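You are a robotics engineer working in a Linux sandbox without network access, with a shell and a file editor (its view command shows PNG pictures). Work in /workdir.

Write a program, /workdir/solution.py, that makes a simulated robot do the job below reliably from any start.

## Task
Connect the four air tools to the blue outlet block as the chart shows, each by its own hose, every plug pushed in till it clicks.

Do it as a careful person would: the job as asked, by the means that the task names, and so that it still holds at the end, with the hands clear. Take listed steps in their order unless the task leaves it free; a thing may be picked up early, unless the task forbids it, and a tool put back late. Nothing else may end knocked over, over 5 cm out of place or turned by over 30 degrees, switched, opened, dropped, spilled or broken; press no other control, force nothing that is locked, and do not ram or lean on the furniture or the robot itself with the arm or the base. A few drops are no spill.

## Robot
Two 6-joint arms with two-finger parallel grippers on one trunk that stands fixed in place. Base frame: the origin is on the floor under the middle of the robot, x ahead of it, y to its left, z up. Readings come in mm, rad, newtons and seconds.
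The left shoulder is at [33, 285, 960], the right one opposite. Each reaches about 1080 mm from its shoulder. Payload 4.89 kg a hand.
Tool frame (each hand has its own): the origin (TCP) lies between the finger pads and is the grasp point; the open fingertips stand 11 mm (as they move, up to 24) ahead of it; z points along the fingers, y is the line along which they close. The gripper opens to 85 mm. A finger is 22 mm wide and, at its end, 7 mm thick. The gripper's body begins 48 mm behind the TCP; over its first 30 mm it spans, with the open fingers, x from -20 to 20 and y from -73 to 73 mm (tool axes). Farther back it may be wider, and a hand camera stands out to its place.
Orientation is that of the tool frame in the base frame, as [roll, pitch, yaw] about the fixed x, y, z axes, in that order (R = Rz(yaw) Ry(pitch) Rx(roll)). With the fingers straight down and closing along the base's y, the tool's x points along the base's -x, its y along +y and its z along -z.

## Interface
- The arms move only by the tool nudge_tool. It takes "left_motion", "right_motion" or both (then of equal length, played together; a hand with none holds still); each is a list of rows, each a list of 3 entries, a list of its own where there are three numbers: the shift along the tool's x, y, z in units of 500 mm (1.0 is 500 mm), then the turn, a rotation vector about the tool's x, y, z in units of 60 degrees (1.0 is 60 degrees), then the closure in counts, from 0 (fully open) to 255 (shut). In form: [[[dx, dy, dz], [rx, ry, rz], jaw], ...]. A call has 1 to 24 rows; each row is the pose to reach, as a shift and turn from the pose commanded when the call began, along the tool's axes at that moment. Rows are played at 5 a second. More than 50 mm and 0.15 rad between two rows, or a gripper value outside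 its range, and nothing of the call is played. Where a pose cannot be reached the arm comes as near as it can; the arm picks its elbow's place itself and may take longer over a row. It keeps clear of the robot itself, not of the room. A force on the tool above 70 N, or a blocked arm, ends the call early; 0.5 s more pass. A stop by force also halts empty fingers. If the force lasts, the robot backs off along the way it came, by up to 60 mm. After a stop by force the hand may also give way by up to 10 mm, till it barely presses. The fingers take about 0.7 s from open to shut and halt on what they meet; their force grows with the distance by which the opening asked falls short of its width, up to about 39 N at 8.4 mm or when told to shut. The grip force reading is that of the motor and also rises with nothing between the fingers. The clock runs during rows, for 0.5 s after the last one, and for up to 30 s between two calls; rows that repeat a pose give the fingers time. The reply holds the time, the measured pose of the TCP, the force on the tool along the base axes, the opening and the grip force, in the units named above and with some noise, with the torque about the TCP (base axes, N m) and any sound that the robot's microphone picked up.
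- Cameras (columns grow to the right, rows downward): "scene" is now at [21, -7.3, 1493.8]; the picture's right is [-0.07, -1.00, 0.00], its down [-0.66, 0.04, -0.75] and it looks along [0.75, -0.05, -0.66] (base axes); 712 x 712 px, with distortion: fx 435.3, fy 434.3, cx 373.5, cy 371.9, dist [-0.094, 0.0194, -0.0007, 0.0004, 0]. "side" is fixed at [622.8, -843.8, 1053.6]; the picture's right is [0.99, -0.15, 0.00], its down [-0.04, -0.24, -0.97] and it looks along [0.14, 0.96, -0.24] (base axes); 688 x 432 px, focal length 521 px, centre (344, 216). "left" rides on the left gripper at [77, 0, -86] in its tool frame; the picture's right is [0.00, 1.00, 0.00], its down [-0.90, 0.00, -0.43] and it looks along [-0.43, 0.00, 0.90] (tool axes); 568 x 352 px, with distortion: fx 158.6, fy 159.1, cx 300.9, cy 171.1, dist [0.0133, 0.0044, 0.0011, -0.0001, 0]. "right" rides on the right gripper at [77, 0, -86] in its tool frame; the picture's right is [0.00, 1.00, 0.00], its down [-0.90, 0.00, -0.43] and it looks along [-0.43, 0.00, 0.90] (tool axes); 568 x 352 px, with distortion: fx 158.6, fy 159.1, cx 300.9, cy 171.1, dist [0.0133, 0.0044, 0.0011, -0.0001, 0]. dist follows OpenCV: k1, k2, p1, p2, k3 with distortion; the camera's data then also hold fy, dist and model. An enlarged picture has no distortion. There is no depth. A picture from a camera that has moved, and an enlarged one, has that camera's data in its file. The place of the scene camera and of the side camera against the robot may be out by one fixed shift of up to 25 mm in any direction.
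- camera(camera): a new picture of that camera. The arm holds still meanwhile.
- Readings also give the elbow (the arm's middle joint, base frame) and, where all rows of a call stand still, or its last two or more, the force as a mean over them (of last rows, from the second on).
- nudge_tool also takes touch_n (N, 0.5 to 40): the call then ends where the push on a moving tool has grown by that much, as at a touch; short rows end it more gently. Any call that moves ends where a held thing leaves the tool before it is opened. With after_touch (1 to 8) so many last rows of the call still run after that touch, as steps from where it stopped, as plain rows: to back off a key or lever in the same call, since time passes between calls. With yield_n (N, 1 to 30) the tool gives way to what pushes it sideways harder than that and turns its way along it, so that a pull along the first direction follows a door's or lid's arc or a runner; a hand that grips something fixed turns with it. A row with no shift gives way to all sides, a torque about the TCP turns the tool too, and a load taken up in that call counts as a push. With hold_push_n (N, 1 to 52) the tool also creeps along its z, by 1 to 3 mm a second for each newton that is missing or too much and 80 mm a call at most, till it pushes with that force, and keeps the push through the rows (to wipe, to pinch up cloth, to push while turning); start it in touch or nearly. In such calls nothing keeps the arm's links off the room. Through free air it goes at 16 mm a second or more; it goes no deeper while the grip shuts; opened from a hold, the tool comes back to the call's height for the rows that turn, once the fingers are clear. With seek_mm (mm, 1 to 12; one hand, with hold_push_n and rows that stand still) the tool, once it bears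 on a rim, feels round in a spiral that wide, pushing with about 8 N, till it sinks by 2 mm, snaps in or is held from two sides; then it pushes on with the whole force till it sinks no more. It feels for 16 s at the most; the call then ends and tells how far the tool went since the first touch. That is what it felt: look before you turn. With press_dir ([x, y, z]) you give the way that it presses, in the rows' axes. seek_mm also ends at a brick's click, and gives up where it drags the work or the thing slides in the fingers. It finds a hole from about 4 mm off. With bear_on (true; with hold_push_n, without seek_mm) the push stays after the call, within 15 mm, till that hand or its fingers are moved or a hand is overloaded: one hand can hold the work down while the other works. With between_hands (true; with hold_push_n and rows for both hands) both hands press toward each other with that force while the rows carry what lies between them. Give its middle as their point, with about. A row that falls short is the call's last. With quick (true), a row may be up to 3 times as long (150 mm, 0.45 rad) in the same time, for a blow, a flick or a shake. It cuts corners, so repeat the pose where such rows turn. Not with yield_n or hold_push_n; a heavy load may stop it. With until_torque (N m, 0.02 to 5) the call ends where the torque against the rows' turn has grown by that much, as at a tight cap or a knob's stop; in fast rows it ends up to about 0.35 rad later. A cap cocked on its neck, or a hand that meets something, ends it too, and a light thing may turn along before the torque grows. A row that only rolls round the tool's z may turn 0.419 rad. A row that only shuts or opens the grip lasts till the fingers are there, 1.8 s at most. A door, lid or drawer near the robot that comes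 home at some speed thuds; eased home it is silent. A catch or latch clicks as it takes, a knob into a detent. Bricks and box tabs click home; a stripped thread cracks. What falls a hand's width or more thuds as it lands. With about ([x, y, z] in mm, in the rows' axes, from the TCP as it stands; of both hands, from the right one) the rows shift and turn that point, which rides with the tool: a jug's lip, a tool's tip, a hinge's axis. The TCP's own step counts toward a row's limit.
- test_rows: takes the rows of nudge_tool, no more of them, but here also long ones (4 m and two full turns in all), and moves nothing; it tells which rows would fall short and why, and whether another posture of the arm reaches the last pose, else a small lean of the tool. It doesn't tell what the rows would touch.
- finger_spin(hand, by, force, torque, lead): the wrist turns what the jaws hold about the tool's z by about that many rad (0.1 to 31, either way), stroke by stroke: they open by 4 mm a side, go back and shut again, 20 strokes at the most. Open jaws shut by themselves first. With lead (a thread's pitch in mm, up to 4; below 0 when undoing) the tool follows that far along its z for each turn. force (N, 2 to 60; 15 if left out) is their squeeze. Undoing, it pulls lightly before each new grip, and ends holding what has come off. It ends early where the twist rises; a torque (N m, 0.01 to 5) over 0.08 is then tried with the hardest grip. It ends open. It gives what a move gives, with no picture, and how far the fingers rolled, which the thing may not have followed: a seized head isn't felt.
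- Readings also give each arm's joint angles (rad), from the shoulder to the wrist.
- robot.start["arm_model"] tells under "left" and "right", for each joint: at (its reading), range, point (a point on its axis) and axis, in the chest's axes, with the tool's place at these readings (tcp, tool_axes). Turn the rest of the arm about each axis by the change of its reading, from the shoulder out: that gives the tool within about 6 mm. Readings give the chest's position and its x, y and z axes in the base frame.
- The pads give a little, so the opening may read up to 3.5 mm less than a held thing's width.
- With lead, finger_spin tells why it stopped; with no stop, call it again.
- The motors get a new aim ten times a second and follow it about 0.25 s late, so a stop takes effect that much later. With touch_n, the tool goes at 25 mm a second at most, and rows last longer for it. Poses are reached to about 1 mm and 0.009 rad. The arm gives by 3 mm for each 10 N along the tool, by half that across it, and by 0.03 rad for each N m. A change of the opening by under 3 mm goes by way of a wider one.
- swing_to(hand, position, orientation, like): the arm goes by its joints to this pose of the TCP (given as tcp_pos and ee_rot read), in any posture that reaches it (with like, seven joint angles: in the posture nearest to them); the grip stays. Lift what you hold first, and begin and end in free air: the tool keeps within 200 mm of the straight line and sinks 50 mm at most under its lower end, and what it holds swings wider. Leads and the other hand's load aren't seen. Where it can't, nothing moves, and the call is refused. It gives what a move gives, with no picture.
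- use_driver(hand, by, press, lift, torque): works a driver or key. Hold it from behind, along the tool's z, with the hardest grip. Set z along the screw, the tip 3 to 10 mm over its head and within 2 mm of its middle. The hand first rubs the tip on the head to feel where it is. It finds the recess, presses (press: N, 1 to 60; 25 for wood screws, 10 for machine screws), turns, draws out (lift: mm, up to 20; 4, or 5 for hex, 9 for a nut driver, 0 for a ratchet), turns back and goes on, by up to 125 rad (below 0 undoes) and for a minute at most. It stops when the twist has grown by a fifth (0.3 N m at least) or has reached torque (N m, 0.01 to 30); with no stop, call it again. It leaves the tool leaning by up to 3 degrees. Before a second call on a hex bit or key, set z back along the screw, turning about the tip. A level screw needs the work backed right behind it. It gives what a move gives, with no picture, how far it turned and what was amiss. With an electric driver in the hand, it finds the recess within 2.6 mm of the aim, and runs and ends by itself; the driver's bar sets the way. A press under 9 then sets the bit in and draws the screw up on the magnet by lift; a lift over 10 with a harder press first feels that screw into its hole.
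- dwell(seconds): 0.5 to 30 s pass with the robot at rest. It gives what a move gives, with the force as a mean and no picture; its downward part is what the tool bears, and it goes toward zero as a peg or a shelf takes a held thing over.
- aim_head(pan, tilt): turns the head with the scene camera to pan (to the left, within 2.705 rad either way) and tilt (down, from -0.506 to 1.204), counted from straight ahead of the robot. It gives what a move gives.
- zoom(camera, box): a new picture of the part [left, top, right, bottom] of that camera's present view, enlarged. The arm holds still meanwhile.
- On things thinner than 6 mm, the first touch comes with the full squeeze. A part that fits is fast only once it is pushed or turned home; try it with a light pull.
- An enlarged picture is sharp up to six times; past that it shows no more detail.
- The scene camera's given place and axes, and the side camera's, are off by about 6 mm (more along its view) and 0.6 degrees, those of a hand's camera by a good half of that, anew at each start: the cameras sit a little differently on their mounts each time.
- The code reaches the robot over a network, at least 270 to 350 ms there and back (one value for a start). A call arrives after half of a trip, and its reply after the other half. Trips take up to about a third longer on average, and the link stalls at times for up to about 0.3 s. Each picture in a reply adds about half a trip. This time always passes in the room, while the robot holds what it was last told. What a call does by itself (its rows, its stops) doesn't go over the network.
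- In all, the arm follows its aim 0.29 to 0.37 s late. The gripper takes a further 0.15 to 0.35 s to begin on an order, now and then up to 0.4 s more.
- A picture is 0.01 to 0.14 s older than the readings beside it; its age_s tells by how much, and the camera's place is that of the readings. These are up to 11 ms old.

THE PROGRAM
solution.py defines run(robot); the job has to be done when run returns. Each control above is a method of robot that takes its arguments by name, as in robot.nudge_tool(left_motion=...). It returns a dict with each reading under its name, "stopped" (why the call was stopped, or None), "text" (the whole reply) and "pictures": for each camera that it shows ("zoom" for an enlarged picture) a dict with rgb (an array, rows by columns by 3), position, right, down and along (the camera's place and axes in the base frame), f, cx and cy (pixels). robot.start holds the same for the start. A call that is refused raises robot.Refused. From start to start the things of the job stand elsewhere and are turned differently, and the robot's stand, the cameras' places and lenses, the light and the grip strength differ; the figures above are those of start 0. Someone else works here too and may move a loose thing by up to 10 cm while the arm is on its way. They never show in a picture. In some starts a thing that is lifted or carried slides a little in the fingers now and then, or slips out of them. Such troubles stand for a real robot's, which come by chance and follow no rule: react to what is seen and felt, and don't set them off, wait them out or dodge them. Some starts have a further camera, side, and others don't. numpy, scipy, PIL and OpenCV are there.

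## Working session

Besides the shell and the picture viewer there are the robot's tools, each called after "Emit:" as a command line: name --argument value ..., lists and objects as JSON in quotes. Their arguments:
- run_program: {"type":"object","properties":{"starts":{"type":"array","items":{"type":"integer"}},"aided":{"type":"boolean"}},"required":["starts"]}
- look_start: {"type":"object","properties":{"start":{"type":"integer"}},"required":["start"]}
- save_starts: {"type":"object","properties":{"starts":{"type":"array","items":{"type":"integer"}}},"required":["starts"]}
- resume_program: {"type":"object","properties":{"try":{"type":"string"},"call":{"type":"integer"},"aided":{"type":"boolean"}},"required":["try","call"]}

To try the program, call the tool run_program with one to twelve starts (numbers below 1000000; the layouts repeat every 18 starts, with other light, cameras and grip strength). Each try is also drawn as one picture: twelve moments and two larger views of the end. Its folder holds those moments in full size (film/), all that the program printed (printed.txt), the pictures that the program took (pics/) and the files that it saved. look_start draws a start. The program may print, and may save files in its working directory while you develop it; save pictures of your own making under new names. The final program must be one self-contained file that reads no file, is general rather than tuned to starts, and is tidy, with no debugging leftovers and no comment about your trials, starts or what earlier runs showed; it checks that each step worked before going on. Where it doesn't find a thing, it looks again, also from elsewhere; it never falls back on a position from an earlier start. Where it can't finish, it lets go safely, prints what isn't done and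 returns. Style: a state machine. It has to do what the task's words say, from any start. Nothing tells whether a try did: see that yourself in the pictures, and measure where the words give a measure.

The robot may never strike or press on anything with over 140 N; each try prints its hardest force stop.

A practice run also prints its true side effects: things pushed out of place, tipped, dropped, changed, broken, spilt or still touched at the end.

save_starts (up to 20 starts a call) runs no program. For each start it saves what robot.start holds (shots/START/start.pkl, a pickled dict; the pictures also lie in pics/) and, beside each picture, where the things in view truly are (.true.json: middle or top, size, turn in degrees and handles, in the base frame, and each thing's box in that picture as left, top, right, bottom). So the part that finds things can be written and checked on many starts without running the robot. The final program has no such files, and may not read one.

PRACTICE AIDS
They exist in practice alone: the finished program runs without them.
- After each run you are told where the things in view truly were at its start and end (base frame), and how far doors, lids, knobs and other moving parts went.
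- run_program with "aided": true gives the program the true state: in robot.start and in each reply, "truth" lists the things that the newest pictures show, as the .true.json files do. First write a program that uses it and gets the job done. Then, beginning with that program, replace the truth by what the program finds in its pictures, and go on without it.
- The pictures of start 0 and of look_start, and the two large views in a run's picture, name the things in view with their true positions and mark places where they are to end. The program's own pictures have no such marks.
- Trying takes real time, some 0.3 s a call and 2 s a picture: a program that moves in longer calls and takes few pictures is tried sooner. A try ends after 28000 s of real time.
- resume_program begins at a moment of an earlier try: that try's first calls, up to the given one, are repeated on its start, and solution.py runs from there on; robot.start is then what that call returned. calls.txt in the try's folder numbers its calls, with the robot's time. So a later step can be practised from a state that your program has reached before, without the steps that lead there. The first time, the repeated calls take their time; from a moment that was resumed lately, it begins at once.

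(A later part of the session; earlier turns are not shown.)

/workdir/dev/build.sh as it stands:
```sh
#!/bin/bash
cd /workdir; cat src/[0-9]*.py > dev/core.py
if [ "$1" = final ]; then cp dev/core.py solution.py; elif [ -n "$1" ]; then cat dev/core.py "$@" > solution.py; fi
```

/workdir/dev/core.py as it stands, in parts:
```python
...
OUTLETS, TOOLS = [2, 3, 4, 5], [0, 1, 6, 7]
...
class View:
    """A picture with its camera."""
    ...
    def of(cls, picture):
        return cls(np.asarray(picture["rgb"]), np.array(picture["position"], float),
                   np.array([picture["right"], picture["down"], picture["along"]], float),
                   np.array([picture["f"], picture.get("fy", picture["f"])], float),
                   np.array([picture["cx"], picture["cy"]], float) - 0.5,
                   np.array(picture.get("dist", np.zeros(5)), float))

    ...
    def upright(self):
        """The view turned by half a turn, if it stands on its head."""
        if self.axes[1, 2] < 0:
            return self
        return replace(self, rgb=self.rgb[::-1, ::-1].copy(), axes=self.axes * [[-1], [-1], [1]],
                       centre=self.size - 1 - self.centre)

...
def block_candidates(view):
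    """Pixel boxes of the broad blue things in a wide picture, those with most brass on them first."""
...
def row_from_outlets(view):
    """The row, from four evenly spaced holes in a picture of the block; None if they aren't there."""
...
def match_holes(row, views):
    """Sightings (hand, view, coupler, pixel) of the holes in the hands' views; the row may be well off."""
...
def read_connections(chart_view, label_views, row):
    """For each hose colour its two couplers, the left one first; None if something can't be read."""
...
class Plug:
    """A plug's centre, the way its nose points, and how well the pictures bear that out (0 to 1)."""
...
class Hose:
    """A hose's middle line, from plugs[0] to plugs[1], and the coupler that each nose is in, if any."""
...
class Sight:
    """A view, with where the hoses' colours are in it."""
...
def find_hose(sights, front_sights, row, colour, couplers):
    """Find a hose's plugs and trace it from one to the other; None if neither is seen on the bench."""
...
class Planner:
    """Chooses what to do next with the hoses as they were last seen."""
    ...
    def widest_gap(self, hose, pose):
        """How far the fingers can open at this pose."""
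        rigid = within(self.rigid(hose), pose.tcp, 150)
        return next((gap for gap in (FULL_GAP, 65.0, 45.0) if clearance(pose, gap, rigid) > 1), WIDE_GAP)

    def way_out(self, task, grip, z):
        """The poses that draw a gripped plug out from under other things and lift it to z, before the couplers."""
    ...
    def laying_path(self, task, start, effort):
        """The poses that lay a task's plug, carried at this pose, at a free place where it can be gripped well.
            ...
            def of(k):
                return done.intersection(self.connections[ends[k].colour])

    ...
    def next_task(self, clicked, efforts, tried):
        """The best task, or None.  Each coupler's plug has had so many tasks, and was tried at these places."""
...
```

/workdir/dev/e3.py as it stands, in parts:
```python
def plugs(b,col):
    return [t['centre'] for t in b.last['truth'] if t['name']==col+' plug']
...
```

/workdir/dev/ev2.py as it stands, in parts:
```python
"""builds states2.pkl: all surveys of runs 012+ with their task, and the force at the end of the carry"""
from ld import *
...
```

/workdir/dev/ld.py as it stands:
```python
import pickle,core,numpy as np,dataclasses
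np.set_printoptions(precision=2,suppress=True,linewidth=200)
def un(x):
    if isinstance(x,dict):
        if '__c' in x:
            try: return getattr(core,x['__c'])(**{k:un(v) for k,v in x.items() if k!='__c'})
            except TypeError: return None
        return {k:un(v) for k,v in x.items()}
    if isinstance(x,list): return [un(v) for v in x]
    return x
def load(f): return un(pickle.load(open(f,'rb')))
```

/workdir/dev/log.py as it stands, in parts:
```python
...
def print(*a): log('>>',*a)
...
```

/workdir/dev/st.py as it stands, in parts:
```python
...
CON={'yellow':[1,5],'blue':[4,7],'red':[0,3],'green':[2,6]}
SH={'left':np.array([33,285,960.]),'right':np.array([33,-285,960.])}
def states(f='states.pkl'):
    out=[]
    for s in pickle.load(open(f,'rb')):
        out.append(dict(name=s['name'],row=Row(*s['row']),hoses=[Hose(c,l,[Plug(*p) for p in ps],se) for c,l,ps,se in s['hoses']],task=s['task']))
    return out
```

```bash
cd /workdir/dev && export OMP_NUM_THREADS=1; python ev2.py; cat st.py; nproc; cat > t45.py <<'EOF'
from st import *
import sys,time,traceback,warnings
warnings.simplefilter('error')
S=states('states2.pkl'); seed=int(sys.argv[1]); rng=np.random.default_rng(seed); t0=time.time(); n=0; bad=Counter(); none=0; slow=0
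while time.time()-t0<float(sys.argv[2]):
    s=S[rng.integers(len(S))]; row=s['row']; hoses=[]
    for h in s['hoses']:
        u=rng.random(); h=Hose(h.colour,h.line.copy(),list(h.plugs),list(h.seats))
        if u<0.08: continue
        if u<0.3:
            k=int(rng.choice([4,5,6,8,10,13,20,30,45])); line=h.line[:k]
            h=Hose(h.colour,line,[h.plugs[0],Plug(line[-1],rng.uniform(-3,3),rng.normal()*0.3,rng.choice([0,0.3,0.6]))],[h.seats[0],None])
        elif u<0.45 and h.seats==[None,None]:
            d=np.r_[rng.normal(size=2)*[70,120],0]
            h=Hose(h.colour,h.line+d,[replace(p,centre=p.centre+d) for p in h.plugs],h.seats)
        elif u<0.55:
            e=rng.integers(2)
            if h.seats[e] is None: h.plugs[e]=replace(h.plugs[e],quality=rng.choice([0,0.3]),pitch=rng.normal()*0.5)
        elif u<0.65 and len(h.line)>20:
            k=int(rng.choice([4,5,8])); h=Hose(h.colour,np.vstack([h.line[:k-1],h.line[-k:]]),h.plugs,h.seats)
        hoses.append(h)
    cl={k for h in hoses for k in h.seats if k is not None and rng.random()<0.97}
    ef=Counter({k:int(rng.choice([0,0,0,1,2,3,4,5,7,11])) for k in range(8)})
    tr=defaultdict(list)
    for h in hoses:
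        for k in CON[h.colour]:
            if rng.random()<0.3: tr[k]=[h.line[0],h.line[-1]]*int(rng.integers(1,3))
    n+=1; t1=time.time()
    try:
        P=Planner(row,SH,CON,hoses); t=P.next_task(cl,ef,tr)
        if t is None: none+=1; continue
        P.widest_gap(t.hose,t.grip)
        if t.on_plug:
            w=P.way_out(t,t.grip,row.bench+90); p=P.laying_path(t,w[-1],ef[t.coupler])
            assert all(np.isfinite(q.tcp).all() for q in w+p)
        slow=max(slow,time.time()-t1)
    except Exception as e:
        tb=traceback.extract_tb(e.__traceback__); f=[x for x in tb if x.filename.endswith('core.py')][-1]
        bad[(type(e).__name__,str(e)[:70],f.name,f.line[:110])]+=1
print(n,'none',none,'slowest %.1f'%slow)
for k,v in bad.items(): print(v,k)
EOF
for i in 1 2 3 4; do python t45.py $i 240 > /tmp/f$i.txt 2>&1 & done; wait; cat /tmp/f[1-4].txt
```

```text
2111
import pickle,numpy as np
from core import *
np.set_printoptions(precision=1,suppress=True,linewidth=200)
CON={'yellow':[1,5],'blue':[4,7],'red':[0,3],'green':[2,6]}
SH={'left':np.array([33,285,960.]),'right':np.array([33,-285,960.])}
def states(f='states.pkl'):
    out=[]
    for s in pickle.load(open(f,'rb')):
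        out.append(dict(name=s['name'],row=Row(*s['row']),hoses=[Hose(c,l,[Plug(*p) for p in ps],se) for c,l,ps,se in s['hoses']],task=s['task']))
    return out
1
Exception ignored in: <_io.FileIO name='states2.pkl' mode='rb' closefd=True>
Traceback (most recent call last):
  File "/workdir/dev/st.py", line 8, in states
    for s in pickle.load(open(f,'rb')):
ResourceWarning: unclosed file <_io.BufferedReader name='states2.pkl'>
789 none 53 slowest 3.8
Exception ignored in: <_io.FileIO name='states2.pkl' mode='rb' closefd=True>
Traceback (most recent call last):
  File "/workdir/dev/st.py", line 8, in states
    for s in pickle.load(open(f,'rb')):
ResourceWarning: unclosed file <_io.BufferedReader name='states2.pkl'>
837 none 53 slowest 3.2
Exception ignored in: <_io.FileIO name='states2.pkl' mode='rb' closefd=True>
Traceback (most recent call last):
  File "/workdir/dev/st.py", line 8, in states
    for s in pickle.load(open(f,'rb')):
ResourceWarning: unclosed file <_io.BufferedReader name='states2.pkl'>
817 none 62 slowest 4.8
Exception ignored in: <_io.FileIO name='states2.pkl' mode='rb' closefd=True>
Traceback (most recent call last):
  File "/workdir/dev/st.py", line 8, in states
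    for s in pickle.load(open(f,'rb')):
ResourceWarning: unclosed file <_io.BufferedReader name='states2.pkl'>
741 none 47 slowest 4.3
```

```bash
cd /workdir/dev && export OMP_NUM_THREADS=1; cat ld.py; cat ../src/20_view.py ../src/30_row.py ../src/40_chart.py
```

```text
import pickle,core,numpy as np,dataclasses
np.set_printoptions(precision=2,suppress=True,linewidth=200)
def un(x):
    if isinstance(x,dict):
        if '__c' in x:
            try: return getattr(core,x['__c'])(**{k:un(v) for k,v in x.items() if k!='__c'})
            except TypeError: return None
        return {k:un(v) for k,v in x.items()}
    if isinstance(x,list): return [un(v) for v in x]
    return x
def load(f): return un(pickle.load(open(f,'rb')))
# ---------------------------------------------------------------------------------------
# Pictures
# ---------------------------------------------------------------------------------------

@dataclass
class View:
    """A picture with its camera."""

    rgb: np.ndarray
    origin: np.ndarray
    axes: np.ndarray
    focal: np.ndarray
    centre: np.ndarray
    dist: np.ndarray

    @classmethod
    def of(cls, picture):
        return cls(np.asarray(picture["rgb"]), np.array(picture["position"], float),
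                   np.array([picture["right"], picture["down"], picture["along"]], float),
                   np.array([picture["f"], picture.get("fy", picture["f"])], float),
                   np.array([picture["cx"], picture["cy"]], float) - 0.5,
                   np.array(picture.get("dist", np.zeros(5)), float))

    def remounted(self, mount):
        """The view with the camera shifted by mount[:3] and turned by mount[3:], in its own axes."""
        return replace(self, origin=self.origin + mount[:3] @ self.axes,
                       axes=Rotation.from_rotvec(mount[3:]).as_matrix() @ self.axes)

    def upright(self):
        """The view turned by half a turn, if it stands on its head."""
        if self.axes[1, 2] < 0:
            return self
        return replace(self, rgb=self.rgb[::-1, ::-1].copy(), axes=self.axes * [[-1], [-1], [1]],
                       centre=self.size - 1 - self.centre)

    @property
    def size(self):
        return np.array(self.rgb.shape[1::-1])

    def scale(self, points):
        """Pixels per mm at these points."""
        return self.focal[0] / np.maximum((points - self.origin) @ self.axes[2], 1.0)

    def project(self, points):
        local = (np.asarray(points) - self.origin) @ self.axes.T
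        flat = local[..., :2] / np.maximum(local[..., 2:], 1.0)
        if self.dist.any():
            radius2 = np.minimum((flat ** 2).sum(-1, keepdims=True), 5.0)
            flat = flat * (1 + self.dist[0] * radius2 + self.dist[1] * radius2 ** 2)
        return self.centre + self.focal * flat

    def shows(self, point, margin=8):
        pixel = self.project(point)
        return bool((pixel > margin).all() and (pixel < self.size - margin).all())

    def rays(self, pixels):
        flat = (np.asarray(pixels, float).reshape(-1, 1, 2) - self.centre) / self.focal
        flat = cv2.undistortPoints(flat, np.eye(3), self.dist)[:, 0]
        return unit(np.column_stack([flat, np.ones(len(flat))]) @ self.axes)

    def sample(self, image, points, outside=0.0):
        """The values of a map of this picture at points in space."""
        pixels = self.project(points).astype(np.float32)
        flat = pixels.reshape(-1, 2)
        padded = np.resize(flat, (-(-len(flat) // 256), 256, 2))
        values = cv2.remap(image, padded, None, cv2.INTER_LINEAR, borderValue=float(outside))
        return values.ravel()[:len(flat)].reshape(pixels.shape[:-1])


def blur(image, sigma):
    return cv2.GaussianBlur(image.astype(np.float32), (0, 0), sigma)


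def ramp(value, low, high):
    return np.clip((value - low) / (high - low), 0.0, 1.0)


class Colours:
    """Hue, colourfulness and brightness of a picture, balanced on its greys.  Colours darker than dim count less."""

    def __init__(self, rgb, dim=0.4):
        image = blur(rgb, 0.6)
        pixels = image[::3, ::3].reshape(-1, 3)
        white = np.full(3, 128.0)
        for tolerance in (0.4, 0.15):
            balanced = pixels * white.mean() / white
            top = balanced.max(1)
            grey = (top - balanced.min(1) < tolerance * top) & (top > 0.4 * np.percentile(top, 85))
            if grey.sum() > 50:
                white = np.median(pixels[grey], 0) + 1.0
        red, green, blue = np.moveaxis(image / white, -1, 0).astype(np.float32)
        warm, lush = red - (green + blue) / 2, (green - blue) * math.sqrt(0.75)
        self.hue = np.degrees(np.arctan2(lush, warm))
        self.light = np.maximum(red, np.maximum(green, blue))
        self.vivid = np.hypot(warm, lush) / (self.light + dim)

    def near(self, hue, width):
        """1 where the hue is within width of the given one, fading out beyond."""
        return ramp(np.abs((self.hue - hue + 180) % 360 - 180), 1.5 * width, width)

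    def share(self, colour):
        """How much of each pixel has the colour of this hose."""
        width = 9.0 if colour == "yellow" else 15.0
        return (ramp(self.vivid / VIVID[colour], 0.15, 0.95) * self.near(HUE[colour], width)).astype(np.float32)


def find_holes(view):
    """The pixel and width of each dark round hole in a brass face."""
    colours = Colours(view.rgb)
    brass = ((colours.vivid > 0.17) & (colours.near(BRASS_HUE, 18.0) > 0.5)).astype(np.uint8)
    red = blur(view.rgb[..., 0], 0.6)
    holes = []
    bright = cv2.morphologyEx(red, cv2.MORPH_CLOSE, np.ones((41, 41), np.uint8))
    for face in (brass, brass & (red > 0.6 * bright)):
        outlines, nesting = cv2.findContours(face, cv2.RETR_CCOMP, cv2.CHAIN_APPROX_NONE)
        for outline, links in zip(outlines, nesting[0] if outlines else []):
            if links[3] < 0 or len(outline) < 16:
                continue
            middle, axes, _ = ellipse = cv2.fitEllipse(outline)
            inner, ring = np.zeros((2,) + face.shape, np.uint8)
            cv2.ellipse(inner, (middle, (0.6 * axes[0], 0.6 * axes[1]), ellipse[2]), 1, -1)
            cv2.ellipse(ring, (middle, (1.4 * axes[0], 1.4 * axes[1]), ellipse[2]), 1, 2)
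            if (cv2.contourArea(outline) > 0.92 * math.pi * axes[0] * axes[1] / 4
                    and min(axes) > 0.35 * max(axes) and inner.any() and ring.any()
                    and np.median(red[inner > 0]) < 0.8 * np.median(red[ring > 0])
                    and all(math.dist(middle, other[:2]) > width / 2 for *other, width in holes)):
                holes.append((*middle, max(axes)))
    return np.array(holes).reshape(-1, 3)


# ---------------------------------------------------------------------------------------
# The row of couplers
# ---------------------------------------------------------------------------------------

@dataclass
class Row:
    """The couplers: middle of the row of holes, and the heading in which plugs go in."""

    middle: np.ndarray
    yaw: float
    offsets: np.ndarray

    @property
    def bench(self):
        return self.middle[2] - COUPLER_HEIGHT

    @property
    def axes(self):
        return np.array([heading_vector(self.yaw), heading_vector(self.yaw + math.pi / 2), UP])

    @property
    def holes(self):
        return self.middle + np.outer(self.offsets, self.axes[1])

    def point(self, ahead, left, height):
        """From the row's own frame (ahead of the holes, to the left, over the bench)."""
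        local = np.stack(np.broadcast_arrays(ahead, left, height), -1)
        return self.middle + (local - COUPLER_HEIGHT * UP) @ self.axes

    def local(self, points):
        return (points - self.middle) @ self.axes.T + COUPLER_HEIGHT * UP

    def inset(self, points):
        """How far these points are from the bench's edges; below 0 beyond them."""
        local = self.local(points)
        return np.minimum(local[..., 0] + BENCH_FRONT, BENCH_SIDE - np.abs(local[..., 1]))

    def boxes(self):
        """The block, the holders and the couplers, as spans in the row's own frame."""
        boxes = [((21, 64), (-109, 109), (0, 77)), ((11, 70), (-124, 124), (0, 5))]
        for index, left in enumerate(self.offsets):
            boxes.append(((0, 22 if index in OUTLETS else 44), (left - 10, left + 10), (33, 53)))
            if index in TOOLS:
                boxes.append(((10, 80), (left - 30, left + 30), (0, 27)))
                boxes.append(((41, 66), (left - 26, left + 26), (0, 63)))
        return boxes

    def solid(self):
        """Points that fill those boxes."""
        grids = [np.meshgrid(*[np.linspace(low, high, 2 + int((high - low) / 6)) for low, high in box])
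                 for box in self.boxes()]
        return np.concatenate([self.point(*grid).reshape(-1, 3) for grid in grids])


def block_candidates(view):
    """Pixel boxes of the broad blue things in a wide picture, those with most brass on them first."""
    colours = Colours(view.rgb)
    blue = ((colours.near(HUE["blue"] + 2, 10.0) > 0.5) & (colours.vivid > 0.12)).astype(np.uint8)
    blue = cv2.morphologyEx(blue, cv2.MORPH_CLOSE, np.ones((3, 13), np.uint8))
    blue = cv2.morphologyEx(blue, cv2.MORPH_OPEN, np.ones((11, 11), np.uint8))
    count, labels, stats, _ = cv2.connectedComponentsWithStats(blue)
    brass = np.bincount(labels.ravel(), (colours.near(BRASS_HUE, 15.0) * colours.vivid).ravel(), count)
    ranked = sorted(range(1, count), key=lambda k: -brass[k])
    return [np.array([left, top, left + width, top + height], float)
            for left, top, width, height, _ in stats[ranked[:4]]]


def row_from_outlets(view):
    """The row, from four evenly spaced holes in a picture of the block; None if they aren't there."""
    holes = find_holes(view)
    best, least = None, 0.4
    for four in itertools.combinations(holes[np.argsort(holes[:, 0])][:9], 4):
        pixels = np.array(four)[:, :2]
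        span = COUPLER_OFFSETS[OUTLETS[0]] - COUPLER_OFFSETS[OUTLETS[-1]]
        scale = math.dist(pixels[0], pixels[-1]) / span
        if abs(np.median(np.array(four)[:, 2]) / scale - HOLE_WIDTH) > 2.5:
            continue
        ray = view.rays(pixels.mean(0))[0]
        guess = view.origin + ray * view.focal[0] / scale / (ray @ view.axes[2])
        fit = least_squares(lambda x: (view.project(Row(x[:3], x[3], COUPLER_OFFSETS).holes[OUTLETS])
                                       - pixels).ravel() / scale, [*guess, 0.0], x_scale=[1, 1, 1, 0.01])
        if np.abs(fit.fun).max() < least + 0.4:
            best, least = Row(fit.x[:3], fit.x[3], COUPLER_OFFSETS), np.abs(fit.fun).max() - 0.4
    return best


def match_holes(row, views):
    """Sightings (hand, view, coupler, pixel) of the holes in the hands' views; the row may be well off."""
    found = [(hand, view, find_holes(view)) for hand, view in views]

    def misses(view, holes, shifts):
        """For each shift, each found hole's distance (mm) from each coupler."""
        points = row.holes + shifts[:, None]
        scale = view.scale(points)[:, None]
        apart = np.linalg.norm(view.project(points)[:, None] - holes[:, None, :2], axis=-1) / scale
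        return np.where(np.abs(holes[:, None, 2] / scale / HOLE_WIDTH - 1.2) < 0.5, apart, np.inf)

    shifts = corners(*[np.arange(-42, 43, 6)] * 3).T
    costs = sum(np.minimum(misses(view, holes, shifts).min(-1), 16).sum(-1) for _, view, holes in found)
    shift = shifts[[costs.argmin()]]
    return [(hand, view, int(apart.argmin()), hole[:2]) for hand, view, holes in found
            for hole, apart in zip(holes, misses(view, holes, shift)[0]) if apart.min() < 16]


def adjust(row, sightings):
    """Fit the row and each hand camera's mount to sightings (hand, view, coupler, pixel).

    Returns the row, the mounts and each sighting's remaining error in mm.
    """
    def unpack(x):
        fitted = Row(row.middle + x[:3], row.yaw + x[3] / 200, COUPLER_OFFSETS + x[4:12])
        return fitted, {hand: x[k:k + 6] / [1, 1, 1, 200, 200, 200] for hand, k in zip(SIDE, (12, 18))}

    def errors(x):
        fitted, mounts = unpack(x)
        holes = fitted.holes
        return np.array([(view.remounted(mounts[hand]).project(holes[index]) - pixel) / view.scale(holes[index])
                         for hand, view, index, pixel in sightings])

    spread = np.r_[[50.0] * 3, 20.0, [0.5] * 8, [5.0] * 3, [2.0] * 3, [5.0] * 3, [2.0] * 3]
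    x = np.zeros(24)
    for softness in (20.0, 2.0):
        x = least_squares(lambda x: np.r_[errors(x).ravel() / 0.15, x / spread], x,
                          loss="soft_l1", f_scale=softness).x
    return *unpack(x), np.linalg.norm(errors(x), axis=1)


# ---------------------------------------------------------------------------------------
# The chart and the labels
# ---------------------------------------------------------------------------------------

def chart_bars(view):
    """The chart's coloured bars from the top down, as (colour, left pixel, right pixel); or None."""
    colours, choices = Colours(view.rgb), []
    for colour in HUE:
        mask = (colours.share(colour) > 0.45).astype(np.uint8)
        bars = []
        for outline in cv2.findContours(mask, cv2.RETR_EXTERNAL, cv2.CHAIN_APPROX_NONE)[0]:
            middle, sides, angle = cv2.minAreaRect(outline)
            length, width = max(sides), min(sides)
            if length > 30 and 6 * width < length < 30 * width and cv2.contourArea(outline) > 0.6 * length * width:
                turn = math.radians(angle if sides[0] > sides[1] else angle + 90)
                half = heading_vector(turn)[:2] * math.copysign(length / 2, math.cos(turn))
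                bars.append((colour, middle - half, middle + half))
        choices.append(bars)

    def unevenness(bars):
        ends = np.array([bar[1:] for bar in bars])
        return np.abs(np.diff(ends, 2, axis=0)).max() / math.dist(*ends[0])

    stacks = [sorted(bars, key=lambda bar: bar[1][1]) for bars in itertools.product(*choices)]
    return min((bars for bars in stacks if unevenness(bars) < 0.1), key=unevenness, default=None)


def word_shape(patch):
    """The dark lettering of a patch of plain ground, cut out and brought to one size; or None."""
    if min(patch.shape) < 8:
        return None
    ground, ink = np.percentile(patch, [85, 3])
    lettering = ramp(patch, ground, ink - 1e-3)
    rows = np.flatnonzero(lettering.mean(1) > 0.5 * np.percentile(lettering.mean(1), 85))
    if ink > 0.7 * ground or len(rows) < 5:
        return None
    lettering = lettering[rows[0]:rows[-1] + 1]
    columns = np.flatnonzero(lettering.max(0) > 0.55)
    if len(columns) < 10:
        return None
    shape = blur(cv2.resize(lettering[:, columns[0]:columns[-1] + 1], (96, 16), interpolation=cv2.INTER_AREA), 0.9)
    return (shape - shape.mean()) / shape.std()


def biggest_patch(grey, mask, margin):
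    """The part of grey within the biggest blob of mask, less a margin in parts of its height."""
    count, _, stats, _ = cv2.connectedComponentsWithStats(mask.astype(np.uint8))
    if count < 2:
        return grey[:0]
    left, top, width, height, _ = max(stats[1:], key=lambda stat: stat[2] * stat[3])
    edge = round(margin * height)
    return grey[top + edge:top + height - edge, left + edge // 2 + 1:left + width - edge // 2 - 1]


def chart_words(view, bars):
    """For each bar, the shapes of the words in the frames at its left and right ends."""
    grid = np.array([[(0, line), (1, line)] for line in range(len(bars))], float).reshape(-1, 2)
    to_pixels = cv2.findHomography(grid, np.array([bar[1:] for bar in bars]).reshape(-1, 2))[0]
    grey = view.rgb.astype(np.float32).mean(-1)
    words = []
    for line in range(len(bars)):
        words.append([])
        for low, high in ((-0.7, 0.04), (0.96, 1.95)):
            mesh = np.dstack(np.meshgrid(np.arange(low, high, 0.004), line + np.arange(-0.5, 0.5, 0.0125)))
            strip = cv2.remap(grey, cv2.perspectiveTransform(mesh, to_pixels).astype(np.float32), None, cv2.INTER_CUBIC)
            paper = cv2.morphologyEx(strip, cv2.MORPH_CLOSE, np.ones((25, 25), np.uint8))
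            inside = np.pad(strip > 0.84 * paper, 1, constant_values=True).astype(np.uint8)
            cv2.floodFill(inside, None, (0, 0), 0)
            words[-1].append(word_shape(biggest_patch(strip, inside[1:-1, 1:-1], 0.1)))
    return words


def label_word(view, row, coupler):
    """The shape of the word on the white label on top of a coupler's block or holder."""
    near, far, height, half = (19, 62, 77, 24.5) if coupler in OUTLETS else (34, 74, 61, 31)
    left, ahead = np.meshgrid(row.offsets[coupler] + np.arange(half, -half, -0.25), np.arange(far, near, -0.3))
    strip = view.sample(view.rgb.min(-1).astype(np.float32), row.point(ahead, left, height))
    white = (strip > 0.8 * np.percentile(strip, 93)).astype(np.uint8)
    return word_shape(biggest_patch(strip, cv2.morphologyEx(white, cv2.MORPH_OPEN, np.ones((3, 3))), 0.1))


def word_distance(one, other):
    """How unlike two words look, when their letters may differ in width."""
    cost = ((one.T[:, None] - other.T[None]) ** 2).mean(-1)
    total = np.full((len(cost) + 2,) * 2, np.inf)
    total[1, 1] = 0.0
    for i, line in enumerate(cost, start=2):
        before = cost[max(i - 3, 0)]
        total[i, 2:] = 2 * line + np.minimum.reduce([total[i - 1, 1:-1], total[i - 1, :-2] + np.roll(line, 1),
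                                                     total[i - 2, 1:-1] + before])
    return total[-1, -1] / len(cost) / 2


def pair_words(on_chart, on_labels):
    """For each word of the chart the number of its label; None unless one pairing is clearly the best."""
    if any(word is None for word in [*on_chart, *on_labels]):
        return None
    cost = np.array([[word_distance(word, label) for label in on_labels] for word in on_chart])
    lines = np.arange(len(cost))
    best, second = sorted(itertools.permutations(lines), key=lambda order: cost[lines, order].sum())[:2]
    clear = cost[lines, second].sum() - cost[lines, best].sum() > 0.03
    return best if clear and cost[lines, best].max() < 0.7 else None


def read_connections(chart_view, label_views, row):
    """For each hose colour its two couplers, the left one first; None if something can't be read."""
    bars = chart_bars(chart_view)
    if bars is None:
        return None
    words = chart_words(chart_view, bars)
    couplers = []
    for end, group in enumerate((OUTLETS, TOOLS)):
        labels = [label_word(label_views[k], row, k) for k in group]
        order = pair_words([pair[end] for pair in words], labels)
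        if order is None:
            return None
        couplers.append([group[k] for k in order])
    return {bar[0]: sorted(pair) for bar, *pair in zip(bars, *couplers)}
```

```bash
cd /workdir/dev && export OMP_NUM_THREADS=1; cat ../runs/025_start169/pics/068_zoom.json | head -c 600; echo; cat > t46.py <<'EOF'
from st import *
from ld import un
import sys,time,traceback,warnings,glob,json,os
from PIL import Image
rng=np.random.default_rng(int(sys.argv[1])); t0=time.time(); n=0; bad=Counter(); slow=0; found=Counter()
runs=glob.glob('../runs/02[2-5]_start*/d.pkl')
def view(f):
    j=json.load(open(f)); j['rgb']=np.array(Image.open(f[:-4]+'png').convert('RGB')); return View.of(j)
def spoil(v):
    im=v.rgb.copy(); u=rng.random(); H,W=im.shape[:2]
    if u<0.1: im[:]=rng.integers(256)
    elif u<0.2: im=np.clip(im*rng.uniform(0.2,2.2,3),0,255).astype(np.uint8)
    elif u<0.6:
        for _ in range(rng.integers(1,5)):
            x,y=rng.integers(W),rng.integers(H); im[max(y-60,0):y+60,max(x-90,0):x+90]=rng.integers(256,size=3) if rng.random()<0.3 else 150
    elif u<0.75:
        for _ in range(rng.integers(1,9)):
            cv2.line(im,(int(rng.integers(W)),int(rng.integers(H))),(int(rng.integers(W)),int(rng.integers(H))),[(200,30,30),(200,190,20),(20,160,70),(30,70,210)][rng.integers(4)],int(rng.integers(2,12)))
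    elif u<0.85: im=np.clip(im+rng.normal(size=im.shape)*25,0,255).astype(np.uint8)
    return replace(v,rgb=im)
while time.time()-t0<float(sys.argv[2]):
    f=runs[rng.integers(len(runs))]; D=pickle.load(open(f,'rb')); row=un(D[0]['row'])
    pics=sorted(glob.glob(os.path.dirname(f)+'/pics/*_zoom.json'),key=lambda p:int(os.path.basename(p).split('_')[0]))
    k=rng.integers(13,len(pics)-5); vs=[spoil(view(p)) for p in pics[k:k+4]]
    n+=1; t1=time.time()
    try:
        S=[Sight(v) for v in vs]
        hs=[find_hose(S,S[:2] if rng.random()<0.3 else [],row,c,ks) for c,ks in CON.items()]
        found[sum(h is not None for h in hs)]+=1
        P=Planner(row,SH,CON,[h for h in hs if h]); t=P.next_task(set(),Counter(),defaultdict(list))
        first=[spoil(view(p)) for p in pics[:13]]
        row_from_outlets(first[0]); block_candidates(first[0])
        read_connections(first[4].upright(),{**dict.fromkeys(TOOLS[:2],first[1]),**dict.fromkeys(OUTLETS,first[2]),**dict.fromkeys(TOOLS[2:],first[3])},row)
        sg=match_holes(row,[(h,v) for h,v in zip(['left','right']*4,first[5:13])])
        slow=max(slow,time.time()-t1)
    except Exception as e:
        tb=traceback.extract_tb(e.__traceback__); fs=[x for x in tb if x.filename.endswith('core.py')] or tb; f=fs[-1]
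        bad[(type(e).__name__,str(e)[:70],f.name,f.line[:110])]+=1
print(n,found,'slowest %.1f'%slow)
for k,v in bad.items(): print(v,k)
EOF
python t46.py 1 520
```

```text
{"position": [503.4, -241.3, 1000.1], "right": [0.0001, 1.0, 0.0055], "down": [0.6393, -0.0042, 0.769], "along": [0.769, 0.0035, -0.6393], "f": 247.5, "cx": 189.9, "cy": 250.6, "age_s": 0.034}
141 Counter({4: 85, 3: 30, 2: 13, 1: 8, 0: 5}) slowest 15.1
```

```bash
cd /workdir/dev && ./build.sh dev/log.py
```

```text
(no output)
```

Emit:
run_program --starts '[152,153,154,155,156,157,158,159,161,163,164,205]'

```text
start 152: the program ran to its end; ended at 594 s after 318 calls; force stops 0; side effects: none; picture: runs/026_start152/film.png
truly, at the start (base frame, mm): yellow air hose middle [760.0, 2.0, 744.0]; yellow plug middle [738.0, 240.0, 747.0], turned 174.0 degrees; yellow plug middle [782.0, -236.0, 747.0], turned -4.0 degrees; blue air hose middle [722.0, 163.0, 743.0]; blue plug middle [728.0, 402.0, 747.0], turned -13.0 degrees; blue plug middle [752.0, -70.0, 748.0], turned -68.0 degrees; red air hose middle [758.0, 43.0, 743.0]; red plug middle [776.0, 281.0, 747.0], turned -154.0 degrees; red plug middle [737.0, -195.0, 747.0], turned 175.0 degrees; green air hose middle [627.0, 87.0, 743.0]; green plug middle [613.0, 327.0, 747.0], turned 149.0 degrees; green plug middle [641.0, -152.0, 747.0], turned 139.0 degrees
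truly, at the end (base frame, mm): yellow air hose middle [664.0, 131.0, 761.0]; yellow plug middle [771.0, 220.0, 784.0], turned -60.0 degrees; yellow plug middle [770.0, -14.0, 785.0], turned 91.0 degrees; blue air hose middle [655.0, -55.0, 762.0]; blue plug middle [771.0, 35.0, 784.0], turned 38.0 degrees; blue plug middle [771.0, -165.0, 785.0], turned -88.0 degrees; red air hose middle [707.0, 140.0, 761.0]; red plug middle [770.0, 285.0, 784.0], turned -96.0 degrees; red plug middle [770.0, 85.0, 785.0], turned 62.0 degrees; green air hose middle [658.0, 14.0, 761.0]; green plug middle [771.0, 135.0, 785.0], turned 0.0 degrees; green plug middle [771.0, -100.0, 784.0], turned 155.0 degrees; clamp flange middle [748.0, -650.0, 861.0], turned -90.0 degrees; clogged brush middle [748.0, -650.0, 844.0], turned -90.0 degrees; scrap tray middle [788.0, -450.0, 755.0], turned -90.0 degrees
clicked 8 tasks 10 extra {0: 2} real 554

start 153: the program ran to its end; ended at 499 s after 261 calls; force stops 0; side effects: none; picture: runs/026_start153/film.png
truly, at the start (base frame, mm): yellow air hose middle [784.0, -83.0, 743.0]; yellow plug middle [800.0, 156.0, 747.0], turned 25.0 degrees; yellow plug middle [768.0, -322.0, 747.0], turned 55.0 degrees; blue air hose middle [646.0, 66.0, 743.0]; blue plug middle [645.0, 306.0, 747.0], turned 30.0 degrees; blue plug middle [647.0, -174.0, 747.0], turned 104.0 degrees; red air hose middle [744.0, 27.0, 743.0]; red plug middle [724.0, 263.0, 747.0], turned -9.0 degrees; red plug middle [753.0, -210.0, 747.0], turned -147.0 degrees; green air hose middle [711.0, -66.0, 744.0]; green plug middle [754.0, 166.0, 748.0], turned -112.0 degrees; green plug middle [709.0, -304.0, 747.0], turned 0.0 degrees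; scrap tray middle [838.0, -500.0, 755.0], turned -90.0 degrees
truly, at the end (base frame, mm): yellow air hose middle [720.0, 55.0, 767.0]; yellow plug middle [821.0, 170.0, 785.0], turned -156.0 degrees; yellow plug middle [821.0, -64.0, 785.0], turned 90.0 degrees; blue air hose middle [731.0, -61.0, 767.0]; blue plug middle [821.0, -15.0, 785.0], turned -56.0 degrees; blue plug middle [820.0, -214.0, 785.0], turned 167.0 degrees; red air hose middle [721.0, 99.0, 761.0]; red plug middle [821.0, 235.0, 784.0], turned -86.0 degrees; red plug middle [821.0, 34.0, 785.0], turned -88.0 degrees; green air hose middle [708.0, -33.0, 762.0]; green plug middle [821.0, 85.0, 785.0], turned -74.0 degrees; green plug middle [821.0, -150.0, 785.0], turned -93.0 degrees; clamp flange middle [798.0, -700.0, 861.0], turned -90.0 degrees; clogged brush middle [798.0, -700.0, 844.0], turned -90.0 degrees; scrap tray middle [838.0, -500.0, 755.0], turned -90.0 degrees
clicked 8 tasks 9 extra {3: 1} real 510

start 154: the program ran to its end; ended at 515 s after 264 calls; force stops 0; side effects: none; picture: runs/026_start154/film.png
truly, at the start (base frame, mm): yellow air hose middle [749.0, -79.0, 744.0]; yellow plug middle [698.0, 152.0, 747.0], turned -71.0 degrees; yellow plug middle [804.0, -310.0, 747.0], turned -11.0 degrees; blue air hose middle [755.0, 24.0, 744.0]; blue plug middle [719.0, 259.0, 747.0], turned 177.0 degrees; blue plug middle [813.0, -207.0, 747.0], turned 12.0 degrees; red air hose middle [736.0, -92.0, 748.0]; red plug middle [761.0, 147.0, 747.0], turned -9.0 degrees; red plug middle [706.0, -330.0, 747.0], turned 174.0 degrees; green air hose middle [730.0, 54.0, 743.0]; green plug middle [777.0, 288.0, 747.0], turned -139.0 degrees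; green plug middle [688.0, -181.0, 747.0], turned 157.0 degrees; scrap tray middle [838.0, -550.0, 755.0], turned -90.0 degrees; clamp flange middle [798.0, -750.0, 861.0], turned -90.0 degrees; clogged brush middle [798.0, -750.0, 844.0], turned -90.0 degrees
truly, at the end (base frame, mm): yellow air hose middle [713.0, -19.0, 762.0]; yellow plug middle [821.0, 120.0, 784.0], turned 49.0 degrees; yellow plug middle [821.0, -115.0, 784.0], turned -128.0 degrees; blue air hose middle [720.0, -124.0, 765.0]; blue plug middle [821.0, -65.0, 785.0], turned -40.0 degrees; blue plug middle [821.0, -265.0, 785.0], turned -90.0 degrees; red air hose middle [719.0, 43.0, 762.0]; red plug middle [820.0, 184.0, 784.0], turned -84.0 degrees; red plug middle [821.0, -15.0, 785.0], turned -90.0 degrees; green air hose middle [716.0, -57.0, 761.0]; green plug middle [821.0, 35.0, 785.0], turned 32.0 degrees; green plug middle [820.0, -200.0, 784.0], turned 175.0 degrees; clamp flange middle [798.0, -750.0, 861.0], turned -90.0 degrees
clicked 8 tasks 10 extra {7: 2} real 502

start 155: the program ran to its end; ended at 485 s after 247 calls; force stops 0; side effects: none; picture: runs/026_start155/film.png
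truly, at the start (base frame, mm): yellow air hose middle [702.0, 192.0, 743.0]; yellow plug middle [718.0, 431.0, 747.0], turned 64.0 degrees; yellow plug middle [703.0, -47.0, 747.0], turned 115.0 degrees; blue air hose middle [667.0, -5.0, 743.0]; blue plug middle [661.0, 235.0, 747.0], turned 35.0 degrees; blue plug middle [673.0, -244.0, 747.0], turned 102.0 degrees; red air hose middle [719.0, 82.0, 744.0]; red plug middle [660.0, 312.0, 747.0], turned -65.0 degrees; red plug middle [744.0, -155.0, 747.0], turned 10.0 degrees; green air hose middle [615.0, 142.0, 743.0]; green plug middle [604.0, 382.0, 747.0], turned 149.0 degrees; green plug middle [627.0, -97.0, 747.0], turned 139.0 degrees; scrap tray middle [788.0, -400.0, 755.0], turned -90.0 degrees
truly, at the end (base frame, mm): yellow air hose middle [659.0, 157.0, 759.0]; yellow plug middle [771.0, 270.0, 784.0], turned 34.0 degrees; yellow plug middle [770.0, 35.0, 784.0], turned 95.0 degrees; blue air hose middle [659.0, 3.0, 762.0]; blue plug middle [771.0, 85.0, 785.0], turned 4.0 degrees; blue plug middle [771.0, -115.0, 784.0], turned 144.0 degrees; red air hose middle [665.0, 203.0, 763.0]; red plug middle [771.0, 335.0, 785.0], turned -34.0 degrees; red plug middle [770.0, 135.0, 784.0], turned 96.0 degrees; green air hose middle [670.0, 41.0, 764.0]; green plug middle [771.0, 185.0, 785.0], turned -41.0 degrees; green plug middle [771.0, -50.0, 785.0], turned 173.0 degrees; clamp flange middle [748.0, -600.0, 861.0], turned -90.0 degrees; clogged brush middle [748.0, -600.0, 844.0], turned -90.0 degrees; scrap tray middle [788.0, -400.0, 755.0], turned -90.0 degrees
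clicked 8 tasks 8 extra {} real 454

start 156: the program ran to its end; ended at 707 s after 369 calls; force stops 0; side effects: none; picture: runs/026_start156/film.png
truly, at the start (base frame, mm): yellow air hose middle [773.0, -7.0, 746.0]; yellow plug middle [743.0, 231.0, 747.0], turned 2.0 degrees; yellow plug middle [804.0, -244.0, 747.0], turned -174.0 degrees; blue air hose middle [661.0, 7.0, 747.0]; blue plug middle [636.0, 245.0, 747.0], turned 4.0 degrees; blue plug middle [696.0, -230.0, 747.0], turned -166.0 degrees; red air hose middle [791.0, 75.0, 743.0]; red plug middle [834.0, 310.0, 747.0], turned -59.0 degrees; red plug middle [744.0, -159.0, 747.0], turned -167.0 degrees; green air hose middle [676.0, -13.0, 743.0]; green plug middle [691.0, 225.0, 747.0], turned -176.0 degrees; green plug middle [653.0, -251.0, 747.0], turned 165.0 degrees
truly, at the end (base frame, mm): yellow air hose middle [711.0, 88.0, 765.0]; yellow plug middle [821.0, 220.0, 784.0], turned -90.0 degrees; yellow plug middle [821.0, -16.0, 785.0], turned -89.0 degrees; blue air hose middle [731.0, -16.0, 765.0]; blue plug middle [821.0, 35.0, 785.0], turned -91.0 degrees; blue plug middle [820.0, -165.0, 784.0], turned -85.0 degrees; red air hose middle [711.0, 187.0, 762.0]; red plug middle [821.0, 286.0, 785.0], turned 88.0 degrees; red plug middle [821.0, 85.0, 785.0], turned 40.0 degrees; green air hose middle [707.0, 15.0, 768.0]; green plug middle [821.0, 135.0, 785.0], turned 98.0 degrees; green plug middle [821.0, -100.0, 785.0], turned -126.0 degrees; clamp flange middle [798.0, -650.0, 861.0], turned -90.0 degrees; clogged brush middle [798.0, -650.0, 844.0], turned -90.0 degrees; scrap tray middle [838.0, -450.0, 755.0], turned -90.0 degrees
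clicked 8 tasks 14 extra {0: 1, 7: 1, 3: 3, 1: 1} real 675

start 157: the program ran to its end; ended at 639 s after 311 calls; force stops 0; side effects: none; picture: runs/026_start157/film.png
truly, at the start (base frame, mm): yellow air hose middle [810.0, -67.0, 743.0]; yellow plug middle [809.0, 173.0, 747.0], turned 28.0 degrees; yellow plug middle [810.0, -307.0, 747.0], turned 57.0 degrees; blue air hose middle [652.0, -56.0, 743.0]; blue plug middle [643.0, 183.0, 747.0], turned 32.0 degrees; blue plug middle [661.0, -296.0, 747.0], turned 106.0 degrees; red air hose middle [778.0, 88.0, 743.0]; red plug middle [764.0, 327.0, 747.0], turned 122.0 degrees; red plug middle [793.0, -151.0, 747.0], turned 128.0 degrees; green air hose middle [697.0, -63.0, 743.0]; green plug middle [690.0, 177.0, 747.0], turned 147.0 degrees; green plug middle [703.0, -302.0, 747.0], turned 137.0 degrees
truly, at the end (base frame, mm): yellow air hose middle [757.0, 0.0, 764.0]; yellow plug middle [821.0, 169.0, 785.0], turned 158.0 degrees; yellow plug middle [821.0, -66.0, 785.0], turned -62.0 degrees; blue air hose middle [731.0, -62.0, 763.0]; blue plug middle [821.0, -15.0, 785.0], turned -62.0 degrees; blue plug middle [820.0, -214.0, 785.0], turned 136.0 degrees; red air hose middle [707.0, 131.0, 760.0]; red plug middle [821.0, 235.0, 784.0], turned -43.0 degrees; red plug middle [821.0, 35.0, 785.0], turned 132.0 degrees; green air hose middle [708.0, -34.0, 762.0]; green plug middle [821.0, 85.0, 785.0], turned -34.0 degrees; green plug middle [821.0, -150.0, 785.0], turned -142.0 degrees; clamp flange middle [798.0, -700.0, 861.0], turned -90.0 degrees; clogged brush middle [798.0, -700.0, 844.0], turned -90.0 degrees; scrap tray middle [838.0, -500.0, 755.0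], turned -90.0 degrees
clicked 8 tasks 12 extra {1: 1, 3: 3} real 604

start 158: the program ran to its end; ended at 508 s after 260 calls; force stops 0; side effects: none; picture: runs/026_start158/film.png
truly, at the start (base frame, mm): yellow air hose middle [808.0, -35.0, 743.0]; yellow plug middle [775.0, 202.0, 747.0], turned 36.0 degrees; yellow plug middle [842.0, -273.0, 747.0], turned 65.0 degrees; blue air hose middle [747.0, 39.0, 743.0]; blue plug middle [755.0, 279.0, 747.0], turned 28.0 degrees; blue plug middle [740.0, -201.0, 747.0], turned 102.0 degrees; red air hose middle [854.0, 56.0, 743.0]; red plug middle [869.0, 295.0, 747.0], turned 115.0 degrees; red plug middle [839.0, -184.0, 747.0], turned 121.0 degrees; green air hose middle [709.0, 40.0, 743.0]; green plug middle [722.0, 280.0, 747.0], turned 143.0 degrees; green plug middle [697.0, -199.0, 747.0], turned 133.0 degrees
truly, at the end (base frame, mm): yellow air hose middle [790.0, 160.0, 772.0]; yellow plug middle [871.0, 270.0, 784.0], turned -89.0 degrees; yellow plug middle [869.0, 36.0, 786.0], turned -89.0 degrees; blue air hose middle [767.0, 21.0, 765.0]; blue plug middle [871.0, 85.0, 785.0], turned 86.0 degrees; blue plug middle [871.0, -115.0, 785.0], turned -172.0 degrees; red air hose middle [760.0, 226.0, 761.0]; red plug middle [871.0, 335.0, 784.0], turned 9.0 degrees; red plug middle [871.0, 135.0, 785.0], turned -89.0 degrees; green air hose middle [758.0, 74.0, 765.0]; green plug middle [871.0, 185.0, 785.0], turned 4.0 degrees; green plug middle [871.0, -50.0, 785.0], turned -153.0 degrees; clamp flange middle [848.0, -600.0, 861.0], turned -90.0 degrees; clogged brush middle [848.0, -600.0, 844.0], turned -90.0 degrees
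clicked 8 tasks 9 extra {0: 1} real 492

start 159: the program ran to its end; ended at 682 s after 329 calls; force stops 0; side effects: none; picture: runs/026_start159/film.png
truly, at the start (base frame, mm): yellow air hose middle [750.0, -26.0, 744.0]; yellow plug middle [771.0, 213.0, 748.0], turned -98.0 degrees; yellow plug middle [735.0, -265.0, 747.0], turned 73.0 degrees; blue air hose middle [639.0, -76.0, 743.0]; blue plug middle [585.0, 156.0, 747.0], turned 11.0 degrees; blue plug middle [698.0, -308.0, 747.0], turned 15.0 degrees; red air hose middle [762.0, 107.0, 743.0]; red plug middle [762.0, 346.0, 747.0], turned -113.0 degrees; red plug middle [762.0, -133.0, 747.0], turned -127.0 degrees; green air hose middle [644.0, 59.0, 748.0]; green plug middle [624.0, 298.0, 747.0], turned -173.0 degrees; green plug middle [655.0, -181.0, 747.0], turned -1.0 degrees
truly, at the end (base frame, mm): yellow air hose middle [679.0, 96.0, 775.0]; yellow plug middle [771.0, 220.0, 784.0], turned 92.0 degrees; yellow plug middle [771.0, -14.0, 785.0], turned 88.0 degrees; blue air hose middle [668.0, -23.0, 765.0]; blue plug middle [771.0, 35.0, 785.0], turned 44.0 degrees; blue plug middle [770.0, -164.0, 785.0], turned 126.0 degrees; red air hose middle [663.0, 158.0, 761.0]; red plug middle [771.0, 285.0, 784.0], turned -22.0 degrees; red plug middle [771.0, 84.0, 785.0], turned -89.0 degrees; green air hose middle [667.0, 37.0, 774.0]; green plug middle [771.0, 135.0, 785.0], turned 90.0 degrees; green plug middle [771.0, -100.0, 785.0], turned 90.0 degrees; clamp flange middle [748.0, -650.0, 861.0], turned -90.0 degrees; clogged brush middle [748.0, -650.0, 844.0], turned -90.0 degrees; scrap tray middle [788.0, -450.0, 755.0], turned -90.0 degrees
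clicked 8 tasks 14 extra {1: 2, 3: 2, 5: 1, 7: 1} real 644

start 161: the program ran to its end; ended at 511 s after 256 calls; force stops 0; side effects: none; picture: runs/026_start161/film.png
truly, at the start (base frame, mm): yellow air hose middle [840.0, -103.0, 746.0]; yellow plug middle [842.0, 137.0, 747.0], turned -1.0 degrees; yellow plug middle [833.0, -343.0, 747.0], turned 179.0 degrees; blue air hose middle [692.0, -94.0, 743.0]; blue plug middle [685.0, 146.0, 747.0], turned 31.0 degrees; blue plug middle [700.0, -333.0, 747.0], turned 105.0 degrees; red air hose middle [816.0, 54.0, 746.0]; red plug middle [774.0, 290.0, 747.0], turned -160.0 degrees; red plug middle [865.0, -180.0, 747.0], turned -73.0 degrees; green air hose middle [778.0, 39.0, 743.0]; green plug middle [837.0, 271.0, 747.0], turned 159.0 degrees; green plug middle [727.0, -195.0, 747.0], turned 177.0 degrees; scrap tray middle [888.0, -550.0, 755.0], turned -90.0 degrees
truly, at the end (base frame, mm): yellow air hose middle [792.0, -9.0, 771.0]; yellow plug middle [870.0, 119.0, 784.0], turned -88.0 degrees; yellow plug middle [870.0, -114.0, 785.0], turned -94.0 degrees; blue air hose middle [783.0, -109.0, 771.0]; blue plug middle [870.0, -65.0, 784.0], turned 24.0 degrees; blue plug middle [870.0, -264.0, 785.0], turned -119.0 degrees; red air hose middle [760.0, 66.0, 761.0]; red plug middle [871.0, 185.0, 784.0], turned -44.0 degrees; red plug middle [871.0, -16.0, 785.0], turned -89.0 degrees; green air hose middle [759.0, -82.0, 761.0]; green plug middle [871.0, 35.0, 785.0], turned 14.0 degrees; green plug middle [870.0, -200.0, 784.0], turned -177.0 degrees
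clicked 8 tasks 9 extra {3: 1} real 508

start 163: the program ran to its end; ended at 467 s after 237 calls; force stops 0; side effects: none; picture: runs/026_start163/film.png
truly, at the start (base frame, mm): yellow air hose middle [685.0, 102.0, 743.0]; yellow plug middle [680.0, 342.0, 747.0], turned 29.0 degrees; yellow plug middle [690.0, -137.0, 747.0], turned 58.0 degrees; blue air hose middle [608.0, -71.0, 743.0]; blue plug middle [595.0, 168.0, 747.0], turned 53.0 degrees; blue plug middle [622.0, -311.0, 747.0], turned 86.0 degrees; red air hose middle [779.0, 134.0, 743.0]; red plug middle [803.0, 372.0, 747.0], turned 112.0 degrees; red plug middle [755.0, -105.0, 747.0], turned 119.0 degrees; green air hose middle [635.0, 149.0, 743.0]; green plug middle [642.0, 389.0, 747.0], turned 129.0 degrees; green plug middle [628.0, -90.0, 747.0], turned 126.0 degrees; scrap tray middle [788.0, -500.0, 755.0], turned -90.0 degrees; clamp flange middle [748.0, -700.0, 861.0], turned -90.0 degrees
truly, at the end (base frame, mm): yellow air hose middle [659.0, 61.0, 759.0]; yellow plug middle [770.0, 170.0, 784.0], turned -43.0 degrees; yellow plug middle [770.0, -65.0, 784.0], turned -154.0 degrees; blue air hose middle [667.0, -84.0, 763.0]; blue plug middle [771.0, -14.0, 785.0], turned 62.0 degrees; blue plug middle [770.0, -215.0, 784.0], turned -152.0 degrees; red air hose middle [733.0, 115.0, 758.0]; red plug middle [771.0, 235.0, 785.0], turned -91.0 degrees; red plug middle [771.0, 34.0, 785.0], turned 91.0 degrees; green air hose middle [658.0, -32.0, 760.0]; green plug middle [771.0, 85.0, 784.0], turned 34.0 degrees; green plug middle [770.0, -150.0, 784.0], turned -97.0 degrees; clamp flange middle [748.0, -700.0, 861.0], turned -90.0 degrees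; clogged brush middle [748.0, -700.0, 844.0], turned -90.0 degrees; scrap tray middle [788.0, -500.0, 755.0], turned -90.0 degrees
clicked 8 tasks 8 extra {} real 444

start 164: the program ran to its end; ended at 516 s after 256 calls; force stops 0; side effects: none; picture: runs/026_start164/film.png
truly, at the start (base frame, mm): yellow air hose middle [806.0, 91.0, 748.0]; yellow plug middle [786.0, 330.0, 747.0], turned -175.0 degrees; yellow plug middle [856.0, -142.0, 747.0], turned 16.0 degrees; blue air hose middle [764.0, 129.0, 743.0]; blue plug middle [842.0, 354.0, 747.0], turned -61.0 degrees; blue plug middle [711.0, -104.0, 747.0], turned -45.0 degrees; red air hose middle [845.0, 67.0, 747.0]; red plug middle [888.0, 303.0, 747.0], turned 169.0 degrees; red plug middle [810.0, -171.0, 747.0], turned -11.0 degrees; green air hose middle [708.0, -50.0, 743.0]; green plug middle [733.0, 188.0, 747.0], turned 139.0 degrees; green plug middle [683.0, -289.0, 747.0], turned 129.0 degrees
truly, at the end (base frame, mm): yellow air hose middle [758.0, 50.0, 763.0]; yellow plug middle [871.0, 170.0, 784.0], turned 50.0 degrees; yellow plug middle [871.0, -65.0, 784.0], turned 94.0 degrees; blue air hose middle [762.0, -128.0, 758.0]; blue plug middle [871.0, -15.0, 785.0], turned -51.0 degrees; blue plug middle [871.0, -215.0, 785.0], turned 92.0 degrees; red air hose middle [755.0, 139.0, 760.0]; red plug middle [871.0, 235.0, 784.0], turned 58.0 degrees; red plug middle [870.0, 35.0, 784.0], turned 92.0 degrees; green air hose middle [758.0, -35.0, 763.0]; green plug middle [871.0, 85.0, 784.0], turned -38.0 degrees; green plug middle [871.0, -150.0, 785.0], turned -139.0 degrees; clamp flange middle [848.0, -700.0, 861.0], turned -90.0 degrees
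clicked 8 tasks 9 extra {7: 1} real 479

start 205: the program ran to its end; ended at 547 s after 269 calls; force stops 0; side effects: none; picture: runs/026_start205/film.png
truly, at the start (base frame, mm): yellow air hose middle [783.0, -81.0, 744.0]; yellow plug middle [818.0, 155.0, 747.0], turned -99.0 degrees; yellow plug middle [758.0, -319.0, 747.0], turned 177.0 degrees; blue air hose middle [704.0, -6.0, 744.0]; blue plug middle [653.0, 227.0, 747.0], turned 13.0 degrees; blue plug middle [751.0, -240.0, 747.0], turned -170.0 degrees; red air hose middle [763.0, 169.0, 743.0]; red plug middle [698.0, 398.0, 747.0], turned -7.0 degrees; red plug middle [834.0, -60.0, 747.0], turned -110.0 degrees; green air hose middle [720.0, 95.0, 744.0]; green plug middle [761.0, 331.0, 747.0], turned -104.0 degrees; green plug middle [696.0, -144.0, 747.0], turned 16.0 degrees
truly, at the end (base frame, mm): yellow air hose middle [709.0, 109.0, 763.0]; yellow plug middle [821.0, 220.0, 785.0], turned 85.0 degrees; yellow plug middle [821.0, -15.0, 785.0], turned -131.0 degrees; blue air hose middle [714.0, -34.0, 764.0]; blue plug middle [821.0, 35.0, 785.0], turned 5.0 degrees; blue plug middle [820.0, -165.0, 784.0], turned -148.0 degrees; red air hose middle [710.0, 162.0, 761.0]; red plug middle [821.0, 285.0, 784.0], turned 45.0 degrees; red plug middle [821.0, 85.0, 784.0], turned -131.0 degrees; green air hose middle [707.0, 18.0, 764.0]; green plug middle [821.0, 135.0, 785.0], turned 75.0 degrees; green plug middle [820.0, -100.0, 784.0], turned -145.0 degrees; clamp flange middle [798.0, -650.0, 861.0], turned -90.0 degrees; clogged brush middle [798.0, -650.0, 844.0], turned -90.0 degrees; scrap tray middle [838.0, -450.0, 755.0], turned -90.0 degrees
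clicked 8 tasks 10 extra {1: 1, 3: 1} real 517
```

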